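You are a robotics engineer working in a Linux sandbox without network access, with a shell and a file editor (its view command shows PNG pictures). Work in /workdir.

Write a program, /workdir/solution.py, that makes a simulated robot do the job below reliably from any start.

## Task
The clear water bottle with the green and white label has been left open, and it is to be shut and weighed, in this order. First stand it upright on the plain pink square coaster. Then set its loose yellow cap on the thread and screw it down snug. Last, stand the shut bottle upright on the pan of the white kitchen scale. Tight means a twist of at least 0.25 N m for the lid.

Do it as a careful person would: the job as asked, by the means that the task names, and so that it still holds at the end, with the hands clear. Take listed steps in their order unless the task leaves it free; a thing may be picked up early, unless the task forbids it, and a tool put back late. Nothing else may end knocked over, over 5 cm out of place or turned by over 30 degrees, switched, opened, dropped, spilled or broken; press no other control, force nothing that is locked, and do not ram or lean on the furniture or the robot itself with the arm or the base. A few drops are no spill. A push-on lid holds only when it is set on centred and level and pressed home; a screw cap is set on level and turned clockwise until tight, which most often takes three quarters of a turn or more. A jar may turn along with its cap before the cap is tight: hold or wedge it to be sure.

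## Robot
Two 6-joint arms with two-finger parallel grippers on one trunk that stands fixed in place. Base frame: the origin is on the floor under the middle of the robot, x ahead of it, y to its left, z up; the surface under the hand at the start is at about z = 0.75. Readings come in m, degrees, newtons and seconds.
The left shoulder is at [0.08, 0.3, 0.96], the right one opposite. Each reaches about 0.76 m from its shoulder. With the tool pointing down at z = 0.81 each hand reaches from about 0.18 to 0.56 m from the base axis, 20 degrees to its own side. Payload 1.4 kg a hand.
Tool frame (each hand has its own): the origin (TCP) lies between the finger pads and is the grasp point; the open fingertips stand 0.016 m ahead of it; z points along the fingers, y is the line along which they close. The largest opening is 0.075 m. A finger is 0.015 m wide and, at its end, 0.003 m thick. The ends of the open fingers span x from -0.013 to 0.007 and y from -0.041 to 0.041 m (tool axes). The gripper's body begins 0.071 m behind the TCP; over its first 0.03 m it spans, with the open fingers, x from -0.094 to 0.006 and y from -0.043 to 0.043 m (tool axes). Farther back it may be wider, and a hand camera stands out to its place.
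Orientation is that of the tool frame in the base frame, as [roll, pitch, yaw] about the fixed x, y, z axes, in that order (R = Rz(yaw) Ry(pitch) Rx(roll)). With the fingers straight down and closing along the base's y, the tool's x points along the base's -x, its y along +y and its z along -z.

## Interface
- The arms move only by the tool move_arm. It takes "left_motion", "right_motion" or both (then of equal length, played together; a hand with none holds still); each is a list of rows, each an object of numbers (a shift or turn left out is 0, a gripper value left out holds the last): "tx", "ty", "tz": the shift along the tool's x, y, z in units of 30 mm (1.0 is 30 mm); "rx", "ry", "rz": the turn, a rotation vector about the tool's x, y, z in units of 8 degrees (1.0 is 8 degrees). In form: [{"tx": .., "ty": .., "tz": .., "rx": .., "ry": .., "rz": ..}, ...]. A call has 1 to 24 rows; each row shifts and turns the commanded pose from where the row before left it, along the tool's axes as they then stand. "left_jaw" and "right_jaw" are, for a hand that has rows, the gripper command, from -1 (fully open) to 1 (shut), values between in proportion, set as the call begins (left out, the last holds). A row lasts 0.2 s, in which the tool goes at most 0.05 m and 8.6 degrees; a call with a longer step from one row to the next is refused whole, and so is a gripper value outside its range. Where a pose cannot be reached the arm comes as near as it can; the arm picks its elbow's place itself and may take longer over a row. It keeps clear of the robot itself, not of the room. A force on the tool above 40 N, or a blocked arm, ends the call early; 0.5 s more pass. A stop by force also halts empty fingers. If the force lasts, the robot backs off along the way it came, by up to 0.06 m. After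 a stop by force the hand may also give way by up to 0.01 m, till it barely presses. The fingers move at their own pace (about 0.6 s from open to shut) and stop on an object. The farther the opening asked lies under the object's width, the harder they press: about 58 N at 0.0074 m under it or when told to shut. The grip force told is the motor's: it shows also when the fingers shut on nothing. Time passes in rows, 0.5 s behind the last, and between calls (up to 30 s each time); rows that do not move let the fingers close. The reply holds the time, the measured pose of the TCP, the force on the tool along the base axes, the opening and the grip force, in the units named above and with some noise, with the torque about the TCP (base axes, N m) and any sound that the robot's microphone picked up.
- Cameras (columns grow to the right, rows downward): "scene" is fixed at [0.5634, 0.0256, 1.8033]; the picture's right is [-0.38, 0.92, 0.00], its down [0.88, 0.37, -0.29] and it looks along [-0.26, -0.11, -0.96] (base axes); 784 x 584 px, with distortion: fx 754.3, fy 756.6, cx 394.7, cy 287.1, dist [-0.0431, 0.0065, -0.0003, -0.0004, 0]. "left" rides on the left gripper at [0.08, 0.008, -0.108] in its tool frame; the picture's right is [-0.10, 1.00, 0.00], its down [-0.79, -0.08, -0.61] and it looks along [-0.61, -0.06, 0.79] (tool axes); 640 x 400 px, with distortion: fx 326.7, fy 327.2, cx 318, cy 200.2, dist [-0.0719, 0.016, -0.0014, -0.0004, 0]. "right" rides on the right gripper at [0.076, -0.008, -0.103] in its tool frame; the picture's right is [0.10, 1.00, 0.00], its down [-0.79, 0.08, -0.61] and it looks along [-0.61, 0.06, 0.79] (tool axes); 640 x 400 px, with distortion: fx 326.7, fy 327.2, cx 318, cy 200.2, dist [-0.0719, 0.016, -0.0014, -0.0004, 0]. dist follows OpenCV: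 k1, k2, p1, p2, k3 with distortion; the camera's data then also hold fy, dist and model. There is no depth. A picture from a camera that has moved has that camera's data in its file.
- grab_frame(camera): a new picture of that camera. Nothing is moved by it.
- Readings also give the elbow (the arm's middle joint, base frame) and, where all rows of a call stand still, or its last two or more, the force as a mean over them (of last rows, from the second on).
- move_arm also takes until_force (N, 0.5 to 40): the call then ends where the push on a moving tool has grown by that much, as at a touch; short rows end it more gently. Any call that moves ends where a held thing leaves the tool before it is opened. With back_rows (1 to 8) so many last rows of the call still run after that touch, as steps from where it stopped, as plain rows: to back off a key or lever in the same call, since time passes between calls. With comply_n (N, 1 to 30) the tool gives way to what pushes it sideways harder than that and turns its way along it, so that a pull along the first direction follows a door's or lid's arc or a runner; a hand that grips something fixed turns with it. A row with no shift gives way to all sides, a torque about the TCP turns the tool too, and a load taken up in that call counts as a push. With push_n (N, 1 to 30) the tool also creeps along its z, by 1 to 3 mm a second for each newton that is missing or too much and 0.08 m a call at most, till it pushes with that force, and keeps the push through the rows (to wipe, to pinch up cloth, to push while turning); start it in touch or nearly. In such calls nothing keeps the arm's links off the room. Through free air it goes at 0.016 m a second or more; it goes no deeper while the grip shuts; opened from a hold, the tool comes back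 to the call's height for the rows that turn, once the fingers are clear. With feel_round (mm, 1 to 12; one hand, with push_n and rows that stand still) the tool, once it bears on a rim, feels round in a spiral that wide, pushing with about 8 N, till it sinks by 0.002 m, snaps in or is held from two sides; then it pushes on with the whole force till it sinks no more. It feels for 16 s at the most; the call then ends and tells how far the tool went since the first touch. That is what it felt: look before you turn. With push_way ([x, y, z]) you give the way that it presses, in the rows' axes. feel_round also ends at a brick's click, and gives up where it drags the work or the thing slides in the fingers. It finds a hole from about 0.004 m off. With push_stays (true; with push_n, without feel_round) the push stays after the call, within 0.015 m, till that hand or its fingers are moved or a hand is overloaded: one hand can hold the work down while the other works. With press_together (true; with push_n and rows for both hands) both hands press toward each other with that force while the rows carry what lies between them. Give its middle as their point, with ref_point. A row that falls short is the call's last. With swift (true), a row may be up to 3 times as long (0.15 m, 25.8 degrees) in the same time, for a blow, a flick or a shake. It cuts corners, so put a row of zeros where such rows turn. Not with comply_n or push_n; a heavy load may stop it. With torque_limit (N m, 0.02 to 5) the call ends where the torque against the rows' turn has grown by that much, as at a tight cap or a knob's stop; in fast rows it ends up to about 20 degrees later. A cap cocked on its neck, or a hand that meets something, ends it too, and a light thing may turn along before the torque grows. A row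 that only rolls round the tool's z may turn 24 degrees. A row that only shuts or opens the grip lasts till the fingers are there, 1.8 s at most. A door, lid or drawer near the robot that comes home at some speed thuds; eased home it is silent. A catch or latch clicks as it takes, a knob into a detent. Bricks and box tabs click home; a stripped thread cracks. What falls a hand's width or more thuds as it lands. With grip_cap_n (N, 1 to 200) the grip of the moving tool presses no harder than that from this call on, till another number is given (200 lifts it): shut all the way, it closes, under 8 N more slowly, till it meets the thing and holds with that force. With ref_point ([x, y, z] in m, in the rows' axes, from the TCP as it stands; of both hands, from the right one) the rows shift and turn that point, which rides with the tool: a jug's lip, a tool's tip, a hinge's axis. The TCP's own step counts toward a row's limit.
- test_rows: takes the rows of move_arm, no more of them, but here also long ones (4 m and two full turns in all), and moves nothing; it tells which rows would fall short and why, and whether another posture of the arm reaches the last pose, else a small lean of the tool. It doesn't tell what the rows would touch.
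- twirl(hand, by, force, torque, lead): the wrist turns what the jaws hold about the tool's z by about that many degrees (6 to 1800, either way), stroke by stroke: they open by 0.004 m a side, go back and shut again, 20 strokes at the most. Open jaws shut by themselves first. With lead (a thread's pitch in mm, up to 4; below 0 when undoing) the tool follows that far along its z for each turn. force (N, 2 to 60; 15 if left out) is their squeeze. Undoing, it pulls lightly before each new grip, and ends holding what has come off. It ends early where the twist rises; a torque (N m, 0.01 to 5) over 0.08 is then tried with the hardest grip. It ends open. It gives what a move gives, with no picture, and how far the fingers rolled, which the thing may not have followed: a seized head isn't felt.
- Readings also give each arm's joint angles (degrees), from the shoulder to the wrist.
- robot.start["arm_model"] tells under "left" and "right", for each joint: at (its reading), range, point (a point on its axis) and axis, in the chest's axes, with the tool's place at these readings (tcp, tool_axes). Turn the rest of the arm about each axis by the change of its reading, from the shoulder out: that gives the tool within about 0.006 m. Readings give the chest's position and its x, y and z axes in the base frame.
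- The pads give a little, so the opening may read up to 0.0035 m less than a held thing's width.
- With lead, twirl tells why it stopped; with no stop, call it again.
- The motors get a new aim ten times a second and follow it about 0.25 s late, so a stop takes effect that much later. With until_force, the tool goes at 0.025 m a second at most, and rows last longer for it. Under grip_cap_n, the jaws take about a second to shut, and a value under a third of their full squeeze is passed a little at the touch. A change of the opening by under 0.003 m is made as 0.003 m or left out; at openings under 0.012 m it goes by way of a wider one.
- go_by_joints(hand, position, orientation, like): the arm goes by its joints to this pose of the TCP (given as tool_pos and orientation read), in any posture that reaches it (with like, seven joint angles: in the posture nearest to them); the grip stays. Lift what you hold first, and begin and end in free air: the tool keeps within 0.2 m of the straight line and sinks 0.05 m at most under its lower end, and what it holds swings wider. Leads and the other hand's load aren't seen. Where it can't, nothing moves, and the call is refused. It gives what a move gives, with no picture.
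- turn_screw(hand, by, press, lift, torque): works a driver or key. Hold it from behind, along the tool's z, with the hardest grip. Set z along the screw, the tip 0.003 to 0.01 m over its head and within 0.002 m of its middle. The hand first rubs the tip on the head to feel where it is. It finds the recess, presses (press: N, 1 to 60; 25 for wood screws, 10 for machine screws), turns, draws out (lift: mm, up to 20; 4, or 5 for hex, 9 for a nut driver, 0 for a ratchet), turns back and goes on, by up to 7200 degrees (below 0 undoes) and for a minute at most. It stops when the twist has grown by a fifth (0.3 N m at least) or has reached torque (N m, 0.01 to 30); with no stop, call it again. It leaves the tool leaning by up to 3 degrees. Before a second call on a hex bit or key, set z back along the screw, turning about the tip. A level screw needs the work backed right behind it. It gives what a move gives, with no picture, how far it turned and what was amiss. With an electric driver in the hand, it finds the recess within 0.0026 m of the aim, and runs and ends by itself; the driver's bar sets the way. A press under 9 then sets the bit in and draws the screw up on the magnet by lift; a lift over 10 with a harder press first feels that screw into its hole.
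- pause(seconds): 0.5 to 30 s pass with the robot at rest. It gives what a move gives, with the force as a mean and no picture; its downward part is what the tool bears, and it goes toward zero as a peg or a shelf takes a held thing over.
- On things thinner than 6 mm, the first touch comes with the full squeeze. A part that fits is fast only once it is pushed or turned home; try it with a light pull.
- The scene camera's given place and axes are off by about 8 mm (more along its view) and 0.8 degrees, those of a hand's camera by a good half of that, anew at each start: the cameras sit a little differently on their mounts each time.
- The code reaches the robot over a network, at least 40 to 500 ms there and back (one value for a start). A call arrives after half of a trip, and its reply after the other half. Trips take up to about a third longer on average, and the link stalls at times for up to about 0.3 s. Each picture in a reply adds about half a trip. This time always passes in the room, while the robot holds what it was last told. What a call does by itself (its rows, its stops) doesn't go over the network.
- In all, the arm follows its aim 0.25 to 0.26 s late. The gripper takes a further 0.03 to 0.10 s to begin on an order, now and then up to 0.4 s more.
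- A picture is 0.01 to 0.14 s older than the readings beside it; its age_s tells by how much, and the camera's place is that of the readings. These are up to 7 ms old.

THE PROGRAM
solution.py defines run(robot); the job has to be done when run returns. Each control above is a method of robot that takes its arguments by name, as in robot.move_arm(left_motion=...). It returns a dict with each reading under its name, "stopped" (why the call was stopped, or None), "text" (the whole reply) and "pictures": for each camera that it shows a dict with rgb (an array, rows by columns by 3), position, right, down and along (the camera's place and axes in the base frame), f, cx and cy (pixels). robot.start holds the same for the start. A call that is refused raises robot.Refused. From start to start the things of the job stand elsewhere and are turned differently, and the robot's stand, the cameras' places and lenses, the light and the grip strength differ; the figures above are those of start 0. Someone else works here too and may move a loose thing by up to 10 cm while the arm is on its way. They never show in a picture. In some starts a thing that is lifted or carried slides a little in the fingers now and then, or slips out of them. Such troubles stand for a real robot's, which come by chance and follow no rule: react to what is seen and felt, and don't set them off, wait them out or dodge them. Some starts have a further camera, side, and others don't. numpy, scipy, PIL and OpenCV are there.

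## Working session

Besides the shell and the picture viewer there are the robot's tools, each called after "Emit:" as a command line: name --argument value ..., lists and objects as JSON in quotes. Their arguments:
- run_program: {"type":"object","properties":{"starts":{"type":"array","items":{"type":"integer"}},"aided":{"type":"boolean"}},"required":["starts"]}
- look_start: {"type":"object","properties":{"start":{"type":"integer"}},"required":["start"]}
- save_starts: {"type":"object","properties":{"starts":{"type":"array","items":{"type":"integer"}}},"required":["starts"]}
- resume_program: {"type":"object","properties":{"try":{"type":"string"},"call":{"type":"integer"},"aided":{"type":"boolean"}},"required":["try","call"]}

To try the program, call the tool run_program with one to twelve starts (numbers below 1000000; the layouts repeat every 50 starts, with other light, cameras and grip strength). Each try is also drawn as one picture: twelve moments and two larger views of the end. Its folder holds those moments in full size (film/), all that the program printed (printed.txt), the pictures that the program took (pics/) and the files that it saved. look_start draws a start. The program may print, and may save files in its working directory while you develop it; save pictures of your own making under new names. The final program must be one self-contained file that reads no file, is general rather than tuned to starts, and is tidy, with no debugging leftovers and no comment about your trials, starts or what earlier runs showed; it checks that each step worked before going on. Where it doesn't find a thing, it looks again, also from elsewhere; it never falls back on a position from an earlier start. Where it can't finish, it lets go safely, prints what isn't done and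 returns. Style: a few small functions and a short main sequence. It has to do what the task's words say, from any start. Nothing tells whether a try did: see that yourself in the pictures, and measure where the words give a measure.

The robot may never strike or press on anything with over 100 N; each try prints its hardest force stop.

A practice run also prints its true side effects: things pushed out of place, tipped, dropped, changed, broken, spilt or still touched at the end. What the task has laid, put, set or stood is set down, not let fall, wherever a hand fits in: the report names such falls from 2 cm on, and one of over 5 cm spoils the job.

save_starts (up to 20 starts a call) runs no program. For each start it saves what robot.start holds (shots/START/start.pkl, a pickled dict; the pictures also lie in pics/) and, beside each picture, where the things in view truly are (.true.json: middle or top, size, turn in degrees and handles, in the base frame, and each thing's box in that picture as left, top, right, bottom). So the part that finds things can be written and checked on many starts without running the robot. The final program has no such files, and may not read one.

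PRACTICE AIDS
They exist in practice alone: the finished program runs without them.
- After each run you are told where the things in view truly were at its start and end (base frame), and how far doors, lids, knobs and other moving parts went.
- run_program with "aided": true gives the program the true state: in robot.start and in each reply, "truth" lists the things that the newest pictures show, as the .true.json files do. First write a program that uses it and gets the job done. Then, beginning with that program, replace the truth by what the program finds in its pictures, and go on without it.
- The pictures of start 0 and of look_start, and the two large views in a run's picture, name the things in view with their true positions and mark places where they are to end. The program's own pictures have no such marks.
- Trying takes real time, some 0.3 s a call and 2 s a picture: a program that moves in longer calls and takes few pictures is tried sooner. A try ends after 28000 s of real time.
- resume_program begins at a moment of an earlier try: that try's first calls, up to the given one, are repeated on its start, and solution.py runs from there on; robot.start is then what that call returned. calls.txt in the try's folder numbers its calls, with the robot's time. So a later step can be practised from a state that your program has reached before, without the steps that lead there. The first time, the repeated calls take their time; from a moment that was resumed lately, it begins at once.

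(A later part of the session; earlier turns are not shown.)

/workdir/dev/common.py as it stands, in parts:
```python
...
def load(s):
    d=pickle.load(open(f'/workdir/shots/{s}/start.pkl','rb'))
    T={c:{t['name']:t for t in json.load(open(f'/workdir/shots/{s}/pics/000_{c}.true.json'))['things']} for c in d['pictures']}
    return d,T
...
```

```bash
cd /workdir; ls; ls dev; ls runs; cat dev/common.py dev/kin.py dev/lib0.py dev/lib1.py dev/lib2.py
```

```text
dev
pics
runs
shots
solution.py
start0
summ.py
common.py
e1.py
e2.py
e3.py
e4.py
kin.py
last.sh
lib0.py
lib1.py
lib2.py
mont.py
p1.py
p2.py
p3.py
p4.py
p5.py
p6.py
p7.py
p8.py
state.pkl
state2.pkl
state3.pkl
003_start1
004_start1
005_start1
006_start1
007_start1
008_start1
009_start1
010_start2
010_start5
import pickle,json,numpy as np,cv2
from scipy.spatial.transform import Rotation as Rot
from scipy.optimize import least_squares
def load(s):
    d=pickle.load(open(f'/workdir/shots/{s}/start.pkl','rb'))
    T={c:{t['name']:t for t in json.load(open(f'/workdir/shots/{s}/pics/000_{c}.true.json'))['things']} for c in d['pictures']}
    return d,T
def camR(p):
    R=np.array([p['right'],p['down'],p['along']]).T
    u,_,v=np.linalg.svd(R); return u@v
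def K(p): return np.array([[p['f'],0,p['cx']],[0,p['fy'],p['cy']],[0,0,1.]])
def proj(p,X,R=None,c=None):
    R=camR(p) if R is None else R; c=np.array(p['position']) if c is None else c
    Y=(np.atleast_2d(X)-c)@R
    return cv2.projectPoints(Y.astype(float),np.zeros(3),np.zeros(3),K(p),np.array(p['dist'],float))[0][:,0]
def corners(t):
    a=np.radians(t['yaw']);R=np.array([[np.cos(a),-np.sin(a),0],[np.sin(a),np.cos(a),0],[0,0,1]])
    s=np.array(t['size'])/2
    return np.array([t['centre']+R@(s*[i,j,1]) for i,j in[(1,1),(1,-1),(-1,-1),(-1,1)]])
from common import *
class Arm:
    def __init__(s,m,chest=np.array([0,0,0.96])):
        idx=[0,1,3,4,5,6]
        s.at=np.array(m['at'])[idx]; s.rng=np.array(m['range'])[idx]
        s.pt=np.array(m['point'])[idx]+chest; s.ax=np.array(m['axis'])[idx]; s.ax/=np.linalg.norm(s.ax,axis=1)[:,None]
        s.tcp=np.array(m['tcp'])+chest; s.R=Rot.from_matrix(np.array(m['tool_axes']).T).as_matrix()
    def fk(s,q,all=False):
        R=np.eye(3);t=np.zeros(3);P=[];A=[]
        for a,p,d in zip(s.ax,s.pt,np.radians(q-s.at)):
            P.append(R@p+t);A.append(R@a)
            r=cv2.Rodrigues(a*d)[0]; t=t+R@(p-r@p); R=R@r
        return (R@s.tcp+t,R@s.R,np.array(P),np.array(A)) if all else (R@s.tcp+t,R@s.R)
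    def ik(s,p,R,q=None,margin=0):
        q=(s.at if q is None else q).copy()
        for i in range(80):
            P,Q,pts,ax=s.fk(q,True)
            e=np.r_[p-P,0.2*cv2.Rodrigues(R@Q.T)[0][:,0]]
            if np.linalg.norm(e)<1e-4: break
            J=np.r_[np.cross(ax,P-pts).T,0.2*ax.T]
            dq=np.linalg.solve(J.T@J+1e-4*np.eye(6),J.T@e)
            dq*=min(1,0.3/np.abs(dq).max())
            q=np.clip(q+np.degrees(dq),s.rng[:,0]+margin,s.rng[:,1]-margin)
        return q,np.linalg.norm(e)
def toolR(yaw,tilt):
    "tilt from straight down (deg), heading yaw"
    return Rot.from_euler('ZY',[yaw,-tilt],degrees=True).as_matrix()@np.diag([-1,1,-1.])
d,_=load(1)
L=Arm(d['arm_model']['left']);Rr=Arm(d['arm_model']['right'])
import numpy as np, cv2, time, os, pickle
from scipy.spatial.transform import Rotation as Rot
np.set_printoptions(precision=4,suppress=True,linewidth=200)
def toolR(yaw,tilt):
    return Rot.from_euler('ZY',[yaw,-tilt],degrees=True).as_matrix()@np.diag([-1,1,-1.])
def rv(R): return Rot.from_matrix(R).as_rotvec()
def mat(v): return Rot.from_rotvec(v).as_matrix()
class H:
    def __init__(s,robot,side,S):
        s.r=robot;s.side=side;s.S=S
        s.cp,s.cR=s.pose(); s.base=np.array([.06,.3 if side=='left' else -.3,0])
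    def pose(s):
        d=s.S['last']
        return np.array(d[s.side+'_tool_pos']),Rot.from_euler('xyz',d[s.side+'_orientation'],degrees=True).as_matrix()
    def head(s,p): return np.degrees(np.arctan2(p[1]-s.base[1],p[0]-s.base[0]))
    def call(s,rows,**k):
        t=time.time()
        d=s.r.move_arm(**{s.side+'_motion':rows},**k); s.S['last']=d
        return d
    def cmd(s,p,R=None,step=0.02,ang=6,still=0,**k):
        R=s.cR if R is None else R
        w=rv(R@s.cR.T); n=int(max(1,np.ceil(np.linalg.norm(p-s.cp)/step),np.ceil(np.degrees(np.linalg.norm(w))/ang)))
        rows=[];p0,R0=s.cp,s.cR
        for i in range(1,n+1):
            P=p0+(p-p0)*i/n;Q=mat(w*i/n)@R0
            t=s.cR.T@(P-s.cp)/.03;r=np.degrees(rv(s.cR.T@Q))/8
            rows.append(dict(zip(['tx','ty','tz','rx','ry','rz'],map(float,np.r_[t,r]))));s.cp,s.cR=P,Q
        rows+=[{'tx':0.}]*still
        for i in range(0,len(rows),24):
            d=s.call(rows[i:i+24],**k)
            if d['stopped']: print('STOPPED',d['stopped']);break
        s.rep()
        return d
    def rep(s):
        P,Q=s.pose();d=s.S['last']
        print(f"{d['time_s']:.1f}",s.side,'at',P,'err mm',np.round((P-s.cp)*1e3,1),'deg',np.round(np.degrees(rv(Q@s.cR.T)),1),'F',d[s.side+'_wrist_force'],'T',d[s.side+'_torque'],'gap',d[s.side+'_finger_gap'],d[s.side+'_finger_force'])
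    def go(s,p,R,n=2,**k):
        p=np.array(p);s.cmd(p+s.S.get(s.side+'off',0),R,**k)
        for i in range(n):
            P,Q=s.pose(); s.cmd(s.cp+p-P,R@Q.T@s.cR)
    def jaw(s,v,rows=1,**k):
        d=s.call([{'tx':0.}]*rows,**{s.side+'_jaw':v},**k); s.rep(); return d
def truth(d): return {t['name']:t for t in d.get('truth',[])}
def snap(robot,cam,name):
    d=robot.grab_frame(camera=cam)
    pickle.dump({k:d[k] for k in d if k!='pictures'}|{'pictures':{cam:dict(d['pictures'][cam])}},open(name+'.pkl','wb'))
    T=truth(d)
    print(name,[(n,T[n]['centre'],T[n]['yaw'],T[n]['tilt']) for n in('lid','water bottle','pink pulp coaster') if n in T])
    return d
class Arm:
    def __init__(s,m,chest=np.array([0,0,0.96])):
        idx=[0,1,3,4,5,6]
        s.at=np.array(m['at'])[idx]; s.rng=np.array(m['range'])[idx]
        s.pt=np.array(m['point'])[idx]+chest; s.ax=np.array(m['axis'])[idx]; s.ax/=np.linalg.norm(s.ax,axis=1)[:,None]
        s.tcp=np.array(m['tcp'])+chest; s.R=Rot.from_matrix(np.array(m['tool_axes']).T).as_matrix()
    def fk(s,q,all=False):
        R=np.eye(3);t=np.zeros(3);P=[];A=[]
        for a,p,d in zip(s.ax,s.pt,np.radians(q-s.at)):
            P.append(R@p+t);A.append(R@a)
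            r=cv2.Rodrigues(a*d)[0]; t=t+R@(p-r@p); R=R@r
        return (R@s.tcp+t,R@s.R,np.array(P),np.array(A)) if all else (R@s.tcp+t,R@s.R)
    def ik(s,p,R,q=None,margin=0):
        q=(s.at if q is None else q).copy()
        for i in range(80):
            P,Q,pts,ax=s.fk(q,True)
            e=np.r_[p-P,0.2*cv2.Rodrigues(R@Q.T)[0][:,0]]
            if np.linalg.norm(e)<1e-4: break
            J=np.r_[np.cross(ax,P-pts).T,0.2*ax.T]
            dq=np.linalg.solve(J.T@J+1e-4*np.eye(6),J.T@e)
            dq*=min(1,0.3/np.abs(dq).max())
            q=np.clip(q+np.degrees(dq),s.rng[:,0]+margin,s.rng[:,1]-margin)
        return q,np.linalg.norm(e)
def settle(h,p,R,tol=.0012,n=8,**k):
    A=h.A; W=np.array([.22,.55,.5,.45,.35,.22])
    qt,e=A.ik(p,R,h.q())
    if e>1e-3: print('unreachable',e)
    rep=h.rep;h.rep=lambda:0
    h.cmd(p,R,**k); bias=np.zeros(6)
    for i in range(n):
        P,Q=h.pose()
        if np.linalg.norm(P-p)<tol: break
        qm,_=A.ik(P,Q,qt); qc,_=A.ik(h.cp,h.cR,qt); e=qt-qm; lag=qc-qm
        move=np.abs(e)>np.array([.08,.1,.12,.2,.2,.3])
        s=np.sign(e); 
        new=np.where(move,qt+s*np.maximum(s*lag,0.6*W),qc)
        h.cmd(*A.fk(new))
    h.rep=rep; P,Q=h.pose(); print('settle',i,np.round((P-p)*1e3,1),np.round(np.degrees(rv(Q@R.T)),1),end=' | '); h.rep()
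H.q=lambda s: np.array(s.S['last'][s.side+'_joint angles'])[[0,1,3,4,5,6]]
def tr(S,*names):
    T=truth(S['last']); print('   T',[(n,T[n]['centre'],T[n]['yaw'],T[n]['tilt']) for n in names if n in T]); return T
def setup(robot):
    S={'last':robot.start};L=H(robot,'left',S);R=H(robot,'right',S)
    return S,L,R
def unit(y): return np.array([np.cos(np.radians(y)),np.sin(np.radians(y)),0])
def turn(h,pivot,deg,dz=0,step=5,**k):
    n=int(np.ceil(abs(deg)/step));rows=[];p0,R0=h.cp,h.cR
    for i in range(1,n+1):
        M=mat([0,0,np.radians(deg*i/n)]);P=pivot+M@(p0-pivot)+[0,0,dz*i/n];Q=M@R0
        t=h.cR.T@(P-h.cp)/.03;r=np.degrees(rv(h.cR.T@Q))/8
        rows.append(dict(zip(['tx','ty','tz','rx','ry','rz'],map(float,np.r_[t,r]))));h.cp,h.cR=P,Q
    d=h.call(rows,**k);h.rep()
    if d['stopped']: print('STOP',d['stopped'])
    return d
```

```bash
cd /workdir; cat solution.py; cat dev/mont.py dev/last.sh; ls shots/0/pics; cat shots/0/pics/000_scene.true.json | head -80
```

```text
import numpy as np, cv2, time, os, pickle
from scipy.spatial.transform import Rotation as Rot
np.set_printoptions(precision=4,suppress=True,linewidth=200)
def toolR(yaw,tilt):
    return Rot.from_euler('ZY',[yaw,-tilt],degrees=True).as_matrix()@np.diag([-1,1,-1.])
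def rv(R): return Rot.from_matrix(R).as_rotvec()
def mat(v): return Rot.from_rotvec(v).as_matrix()
class H:
    def __init__(s,robot,side,S):
        s.r=robot;s.side=side;s.S=S
        s.cp,s.cR=s.pose(); s.base=np.array([.06,.3 if side=='left' else -.3,0])
    def pose(s):
        d=s.S['last']
        return np.array(d[s.side+'_tool_pos']),Rot.from_euler('xyz',d[s.side+'_orientation'],degrees=True).as_matrix()
    def head(s,p): return np.degrees(np.arctan2(p[1]-s.base[1],p[0]-s.base[0]))
    def call(s,rows,**k):
        t=time.time()
        d=s.r.move_arm(**{s.side+'_motion':rows},**k); s.S['last']=d
        return d
    def cmd(s,p,R=None,step=0.02,ang=6,still=0,**k):
        R=s.cR if R is None else R
        w=rv(R@s.cR.T); n=int(max(1,np.ceil(np.linalg.norm(p-s.cp)/step),np.ceil(np.degrees(np.linalg.norm(w))/ang)))
        rows=[];p0,R0=s.cp,s.cR
        for i in range(1,n+1):
            P=p0+(p-p0)*i/n;Q=mat(w*i/n)@R0
            t=s.cR.T@(P-s.cp)/.03;r=np.degrees(rv(s.cR.T@Q))/8
            rows.append(dict(zip(['tx','ty','tz','rx','ry','rz'],map(float,np.r_[t,r]))));s.cp,s.cR=P,Q
        rows+=[{'tx':0.}]*still
        for i in range(0,len(rows),24):
            d=s.call(rows[i:i+24],**k)
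            if d['stopped']: print('STOPPED',d['stopped']);break
        s.rep()
        return d
    def rep(s):
        P,Q=s.pose();d=s.S['last']
        print(f"{d['time_s']:.1f}",s.side,'at',P,'err mm',np.round((P-s.cp)*1e3,1),'deg',np.round(np.degrees(rv(Q@s.cR.T)),1),'F',d[s.side+'_wrist_force'],'T',d[s.side+'_torque'],'gap',d[s.side+'_finger_gap'],d[s.side+'_finger_force'])
    def go(s,p,R,n=2,**k):
        p=np.array(p);s.cmd(p+s.S.get(s.side+'off',0),R,**k)
        for i in range(n):
            P,Q=s.pose(); s.cmd(s.cp+p-P,R@Q.T@s.cR)
    def jaw(s,v,rows=1,**k):
        d=s.call([{'tx':0.}]*rows,**{s.side+'_jaw':v},**k); s.rep(); return d
def truth(d): return {t['name']:t for t in d.get('truth',[])}
def snap(robot,cam,name):
    d=robot.grab_frame(camera=cam)
    pickle.dump({k:d[k] for k in d if k!='pictures'}|{'pictures':{cam:dict(d['pictures'][cam])}},open(name+'.pkl','wb'))
    T=truth(d)
    print(name,[(n,T[n]['centre'],T[n]['yaw'],T[n]['tilt']) for n in('lid','water bottle','pink pulp coaster') if n in T])
    return d
class Arm:
    def __init__(s,m,chest=np.array([0,0,0.96])):
        idx=[0,1,3,4,5,6]
        s.at=np.array(m['at'])[idx]; s.rng=np.array(m['range'])[idx]
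        s.pt=np.array(m['point'])[idx]+chest; s.ax=np.array(m['axis'])[idx]; s.ax/=np.linalg.norm(s.ax,axis=1)[:,None]
        s.tcp=np.array(m['tcp'])+chest; s.R=Rot.from_matrix(np.array(m['tool_axes']).T).as_matrix()
    def fk(s,q,all=False):
        R=np.eye(3);t=np.zeros(3);P=[];A=[]
        for a,p,d in zip(s.ax,s.pt,np.radians(q-s.at)):
            P.append(R@p+t);A.append(R@a)
            r=cv2.Rodrigues(a*d)[0]; t=t+R@(p-r@p); R=R@r
        return (R@s.tcp+t,R@s.R,np.array(P),np.array(A)) if all else (R@s.tcp+t,R@s.R)
    def ik(s,p,R,q=None,margin=0):
        q=(s.at if q is None else q).copy()
        for i in range(80):
            P,Q,pts,ax=s.fk(q,True)
            e=np.r_[p-P,0.2*cv2.Rodrigues(R@Q.T)[0][:,0]]
            if np.linalg.norm(e)<1e-4: break
            J=np.r_[np.cross(ax,P-pts).T,0.2*ax.T]
            dq=np.linalg.solve(J.T@J+1e-4*np.eye(6),J.T@e)
            dq*=min(1,0.3/np.abs(dq).max())
            q=np.clip(q+np.degrees(dq),s.rng[:,0]+margin,s.rng[:,1]-margin)
        return q,np.linalg.norm(e)
def settle(h,p,R,tol=.0012,n=8,**k):
    A=h.A; W=np.array([.22,.55,.5,.45,.35,.22])
    qt,e=A.ik(p,R,h.q())
    if e>1e-3: print('unreachable',e)
    rep=h.rep;h.rep=lambda:0
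    h.cmd(p,R,**k); bias=np.zeros(6)
    for i in range(n):
        P,Q=h.pose()
        if np.linalg.norm(P-p)<tol: break
        qm,_=A.ik(P,Q,qt); qc,_=A.ik(h.cp,h.cR,qt); e=qt-qm; lag=qc-qm
        move=np.abs(e)>np.array([.08,.1,.12,.2,.2,.3])
        s=np.sign(e); 
        new=np.where(move,qt+s*np.maximum(s*lag,0.6*W),qc)
        h.cmd(*A.fk(new))
    h.rep=rep; P,Q=h.pose(); print('settle',i,np.round((P-p)*1e3,1),np.round(np.degrees(rv(Q@R.T)),1),end=' | '); h.rep()
H.q=lambda s: np.array(s.S['last'][s.side+'_joint angles'])[[0,1,3,4,5,6]]
def tr(S,*names):
    T=truth(S['last']); print('   T',[(n,T[n]['centre'],T[n]['yaw'],T[n]['tilt']) for n in names if n in T]); return T
def setup(robot):
    S={'last':robot.start};L=H(robot,'left',S);R=H(robot,'right',S)
    return S,L,R
def unit(y): return np.array([np.cos(np.radians(y)),np.sin(np.radians(y)),0])
def turn(h,pivot,deg,dz=0,step=5,**k):
    n=int(np.ceil(abs(deg)/step));rows=[];p0,R0=h.cp,h.cR
    for i in range(1,n+1):
        M=mat([0,0,np.radians(deg*i/n)]);P=pivot+M@(p0-pivot)+[0,0,dz*i/n];Q=M@R0
        t=h.cR.T@(P-h.cp)/.03;r=np.degrees(rv(h.cR.T@Q))/8
        rows.append(dict(zip(['tx','ty','tz','rx','ry','rz'],map(float,np.r_[t,r]))));h.cp,h.cR=P,Q
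    d=h.call(rows,**k);h.rep()
    if d['stopped']: print('STOP',d['stopped'])
    return d
def rows_to(h,poses):
    rows=[]
    for P,Q in poses:
        t=h.cR.T@(P-h.cp)/.03;r=np.degrees(rv(h.cR.T@Q))/8
        rows.append(dict(zip(['tx','ty','tz','rx','ry','rz'],map(float,np.r_[t,r]))));h.cp,h.cR=P,Q
    return rows
def run(robot):
    S,L,R=setup(robot); h=L;A=h.A=Arm(robot.start['arm_model']['left']);h.rep=lambda:0
    p=np.array([.47,.12,1.02]);Q=toolR(-25,35);h.cmd(np.array([.4,.3,1.0]),toolR(0,20));h.cmd(p,Q);q0,_=A.ik(p,Q)
    W=np.array([.25,.6,-.55,.5,.4,.25]);rng=np.random.default_rng(0)
    for name,amps in [('none',[]),('1.0',[1,-1,1,-1,.7,-.5]),('1.6',[1.6,-1.5,1.3,-1.1,.9,-.7,.5]),('2.5',[2.5,-2.2,1.9,-1.6,1.3,-1,.7,-.4]),('slow',[1.5,1.5,-1.3,-1.3,1.1,1.1,-.9,-.9,.7,.7,-.5,-.5]),('comp',None)]:
        E=[];F=[]
        for i in range(12):
            pt=p+rng.normal(0,.003,3);qt,_=A.ik(pt,Q,q0)
            if amps is None:
                qm,_=A.ik(*h.pose(),q0);e=qt-qm;qc=qt+np.abs(W)*np.clip(e/.15,-1,1)*.85
                poses=[A.fk(qm+np.abs(W)*np.clip(e/.15,-1,1)*.85+e*k/3) for k in(1,2,3)]
            else: poses=[(pt,Q)]+[A.fk(qt+a*W) for a in amps]+[(pt,Q)]
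            h.call(rows_to(h,poses));P,M=h.pose();E.append((P-pt)*1e3);F.append(A.ik(P,M,qt)[0]-qt)
        print(name,'mean',np.mean(E,0).round(2),'sd',np.std(E,0).round(2),'joint mean',np.mean(F,0).round(2),'sd',np.std(F,0).round(2))
import sys
from PIL import Image
out=sys.argv[1]; cols=int(sys.argv[2]); sc=float(sys.argv[3]); fs=sys.argv[4:]
ims=[Image.open(f).convert('RGB') for f in fs]
ims=[i.rotate(180) if i.size==(640,400) else i for i in ims]
w,h=int(640*sc),int(400*sc)
W=Image.new('RGB',(cols*w,((len(ims)+cols-1)//cols)*h))
for k,i in enumerate(ims):
    s=min(w/i.width,h/i.height)
    W.paste(i.resize((int(i.width*s),int(i.height*s)),Image.LANCZOS),((k%cols)*w,(k//cols)*h))
W.save(out)
cd /workdir; cat $(ls -d runs/* | tail -1)/printed.txt
000_left.json
000_left.png
000_left.true.json
000_right.json
000_right.png
000_right.true.json
000_scene.json
000_scene.png
000_scene.true.json
{"time_s": 0.0, "things": [{"name": "water bottle", "centre": [0.532, -0.047, 0.856], "size": [0.064, 0.064, 0.213], "yaw": -176.0, "tilt": 0, "foot_top_z": [0.75, 0.963], "box": [313, 441, 369, 499]}, {"name": "pink pulp coaster", "centre": [0.388, 0.084, 0.751], "size": [0.09, 0.09, 0.002], "yaw": -73.0, "tilt": 0, "foot_top_z": [0.75, 0.752], "box": [440, 378, 510, 451]}, {"name": "kitchen scale pan", "top": [0.448, -0.239, 0.768], "size": [0.146, 0.14], "yaw": -90.0}, {"name": "kitchen scale tare button", "centre": [0.344, -0.294, 0.769], "handles": [[0.344, -0.294, 0.771]], "moves": "slides", "axis": [0.0, 0.0, -1.0], "now": -0.0, "shut_open": [0.0, 0.002], "box": [235, 272, 248, 285]}, {"name": "kitchen scale", "centre": [0.43, -0.239, 0.759], "size": [0.17, 0.22, 0.018], "yaw": -90.0, "tilt": 0, "foot_top_z": [0.75, 0.768], "box": [164, 260, 333, 442]}, {"name": "lid", "centre":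 [0.43, 0.231, 0.756], "size": [0.032, 0.032, 0.013], "yaw": -90.0, "tilt": 0, "foot_top_z": [0.75, 0.763], "box": [553, 474, 578, 498]}, {"name": "pink cards in an open sleeve", "centre": [0.37, -0.45, 0.751], "size": [0.116, 0.174, 0.003], "yaw": -90.0, "tilt": 0, "foot_top_z": [0.75, 0.753], "box": [76, 206, 203, 298]}, {"name": "sponge", "centre": [0.6, 0.215, 0.766], "corners": [[0.649, 0.237, 0.753], [0.561, 0.252, 0.753], [0.551, 0.193, 0.767], [0.639, 0.178, 0.779]], "top_z": 0.782, "box": [489, 561, 551, 590]}, {"name": "rough cream art board", "centre": [0.605, 0.36, 0.751], "size": [0.121, 0.136, 0.002], "yaw": -88.0, "tilt": 0, "foot_top_z": [0.75, 0.752], "box": [583, 586, 593, 590]}, {"name": "blue wave gift box lid", "centre": [0.59, -0.49, 0.779], "size": [0.2, 0.14, 0.028], "yaw": -88.0, "tilt": 0, "foot_top_z": [0.765, 0.793], "box": [-9, 306, 117, 457]}, {"name": "blue wave gift box", "centre": [0.59, -0.49, 0.77], "size": [0.192, 0.132, 0.04], "yaw": -88.0, "tilt": 0, "foot_top_z": [0.75, 0.79], "box": [77, 374, 118, 454]}, {"name": "blank art board", "centre": [0.61, 0.51, 0.751], "size": [0.121, 0.136, 0.002], "yaw": -92.0, "tilt": 0, "foot_top_z": [0.75, 0.752]}, {"name": "rinsing bowl", "centre": [0.78, 0.23, 0.784], "size": [0.15, 0.148, 0.068], "yaw": -90.0, "tilt": 0, "foot_top_z": [0.75, 0.818]}, {"name": "dish of rice paste", "centre": [0.78, 0.39, 0.761], "size": [0.1, 0.1, 0.022], "yaw": -90.0, "tilt": 0, "foot_top_z": [0.75, 0.772]}, {"name": "blank art board", "centre": [0.61, 0.66, 0.751], "size": [0.121, 0.136, 0.002], "yaw": -87.0, "tilt": 0, "foot_top_z": [0.75, 0.752]}]}
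```

View /workdir/start0/pics/000_scene.png

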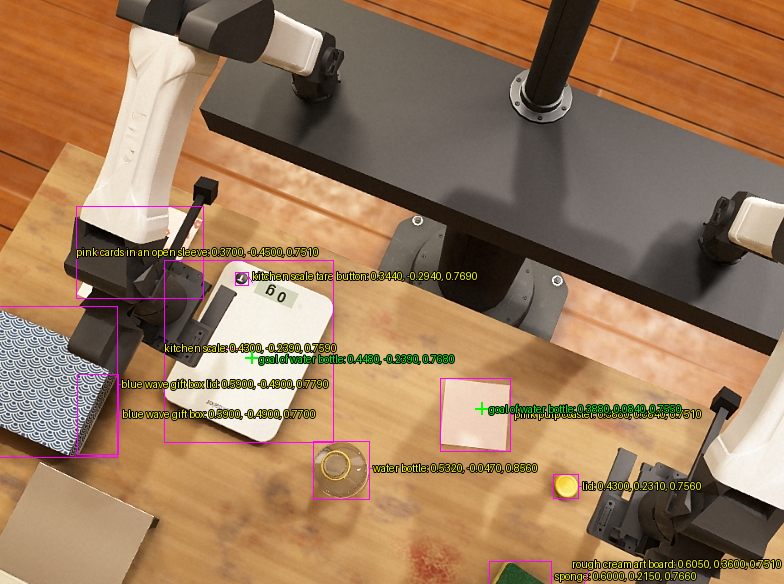

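```bash
cd /workdir; ls runs/005_start1/pics | grep png | tr '\n' ' '; cd runs/005_start1/pics; python3 /workdir/dev/mont.py /tmp/m.png 2 1 006_right.png 015_right.png 048_left.png 057_left.png 2>&1 | tail -1; python3 - <<E
import pickle
d=pickle.load(open('/workdir/shots/1/start.pkl','rb'))
import pprint; pprint.pprint(d['arm_model'],width=200); print(d.keys())
E
```

```text
000_left.png 000_right.png 000_scene.png 000_side.png 006_right.png 009_right.png 015_right.png 019_right.png 035_right.png 042_right.png 048_left.png 055_left.png 057_left.png 060_left.png 065_left.png 066_scene.png 067_side.png {'left': {'at': [0.24, 26.62, 0.0, 93.27, 59.92, 90.46, -0.25],
          'axis': [[0.0, 0.0, -1.0], [0.0042, 1.0, 0.0], [0.0, 0.0, 0.0], [0.0042, 1.0, 0.0], [0.0042, 1.0, 0.0], [1.0, -0.0042, 0.0034], [-0.0034, -0.008, 1.0]],
          'point': [[0.06, 0.3, -0.0409], [0.08, 0.2999, 0.0], [0.08, 0.2999, 0.0], [0.1983, 0.2994, 0.236], [0.4406, 0.2984, 0.1659], [0.4804, 0.2982, 0.0921], [0.441, 0.2987, 0.0566]],
          'range': [[-148.0, 173.0], [-88.0, 118.0], [0.0, 0.0], [2.0, 175.0], [-88.0, 88.0], [2.0, 178.0], [-118.0, 118.0]],
          'slides': [False, False, False, False, False, False, False],
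          'tcp': [0.3974, 0.3001, -0.0745],
          'tool_axes': [[-1.0, 0.0086, -0.0034], [0.0086, 0.9999, 0.008], [0.0034, 0.008, -1.0]]},
 'right': {'at': [-0.23, 26.78, 0.0, 93.21, 59.68, 90.37, -0.25],
           'axis': [[0.0, 0.0, 1.0], [0.004, 1.0, 0.0], [0.0, 0.0, 0.0], [0.004, 1.0, 0.0], [0.004, 1.0, 0.0], [-1.0, 0.004, -0.0058], [0.0058, -0.0064, -1.0]],
           'point': [[0.06, -0.3, -0.0409], [0.08, -0.3001, 0.0], [0.08, -0.3001, 0.0], [0.199, -0.3005, 0.2357], [0.4411, -0.3015, 0.1652], [0.4811, -0.3017, 0.0914], [0.4418, -0.3018, 0.0559]],
           'range': [[-148.0, 173.0], [-88.0, 118.0], [0.0, 0.0], [2.0, 175.0], [-88.0, 88.0], [2.0, 178.0], [-118.0, 118.0]],
           'slides': [False, False, False, False, False, False, False],
           'tcp': [0.3985, -0.3026, -0.0754],
           'tool_axes': [[-1.0, -0.0004, -0.0058], [-0.0004, 1.0, -0.0064], [0.0058, -0.0064, -1.0]]}}
dict_keys(['stopped', 'text', 'time_s', 'left_tool_pos', 'left_orientation', 'left_wrist_force', 'left_torque', 'left_finger_gap', 'left_finger_force', 'left_joint angles', 'left_elbow', 'right_tool_pos', 'right_orientation', 'right_wrist_force', 'right_torque', 'right_finger_gap', 'right_finger_force', 'right_joint angles', 'right_elbow', 'chest position', 'chest axes', 'head pan, tilt', 'pictures', 'arm_model'])
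```

View /tmp/m.png

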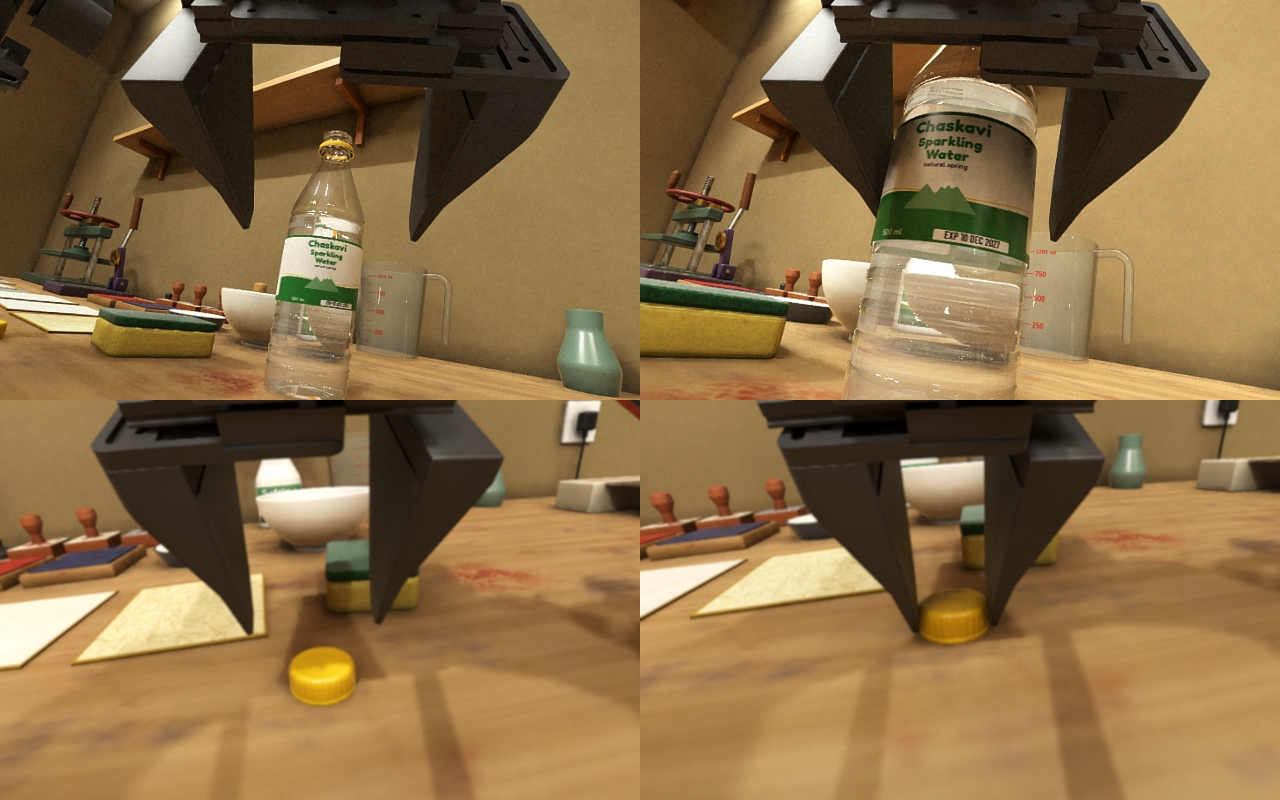

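```bash
cd /workdir; ls runs/006_start1/pics runs/007_start1/pics runs/008_start1/pics runs/009_start1/pics| grep -v json | tr '\n' ' '; cd runs/005_start1/pics; python3 /workdir/dev/mont.py /tmp/m.png 2 1 060_left.png 065_left.png 066_scene.png 067_side.png $(ls ../../007_start1/pics/*left.png | tail -2)
```

```text
runs/006_start1/pics: 068_side.png 081_left.png 091_left.png 097_left.png  runs/007_start1/pics: 099_left.png 112_left.png 123_left.png 135_left.png 147_left.png 158_left.png  runs/008_start1/pics: 069_side.png  runs/009_start1/pics: 069_side.png 
```

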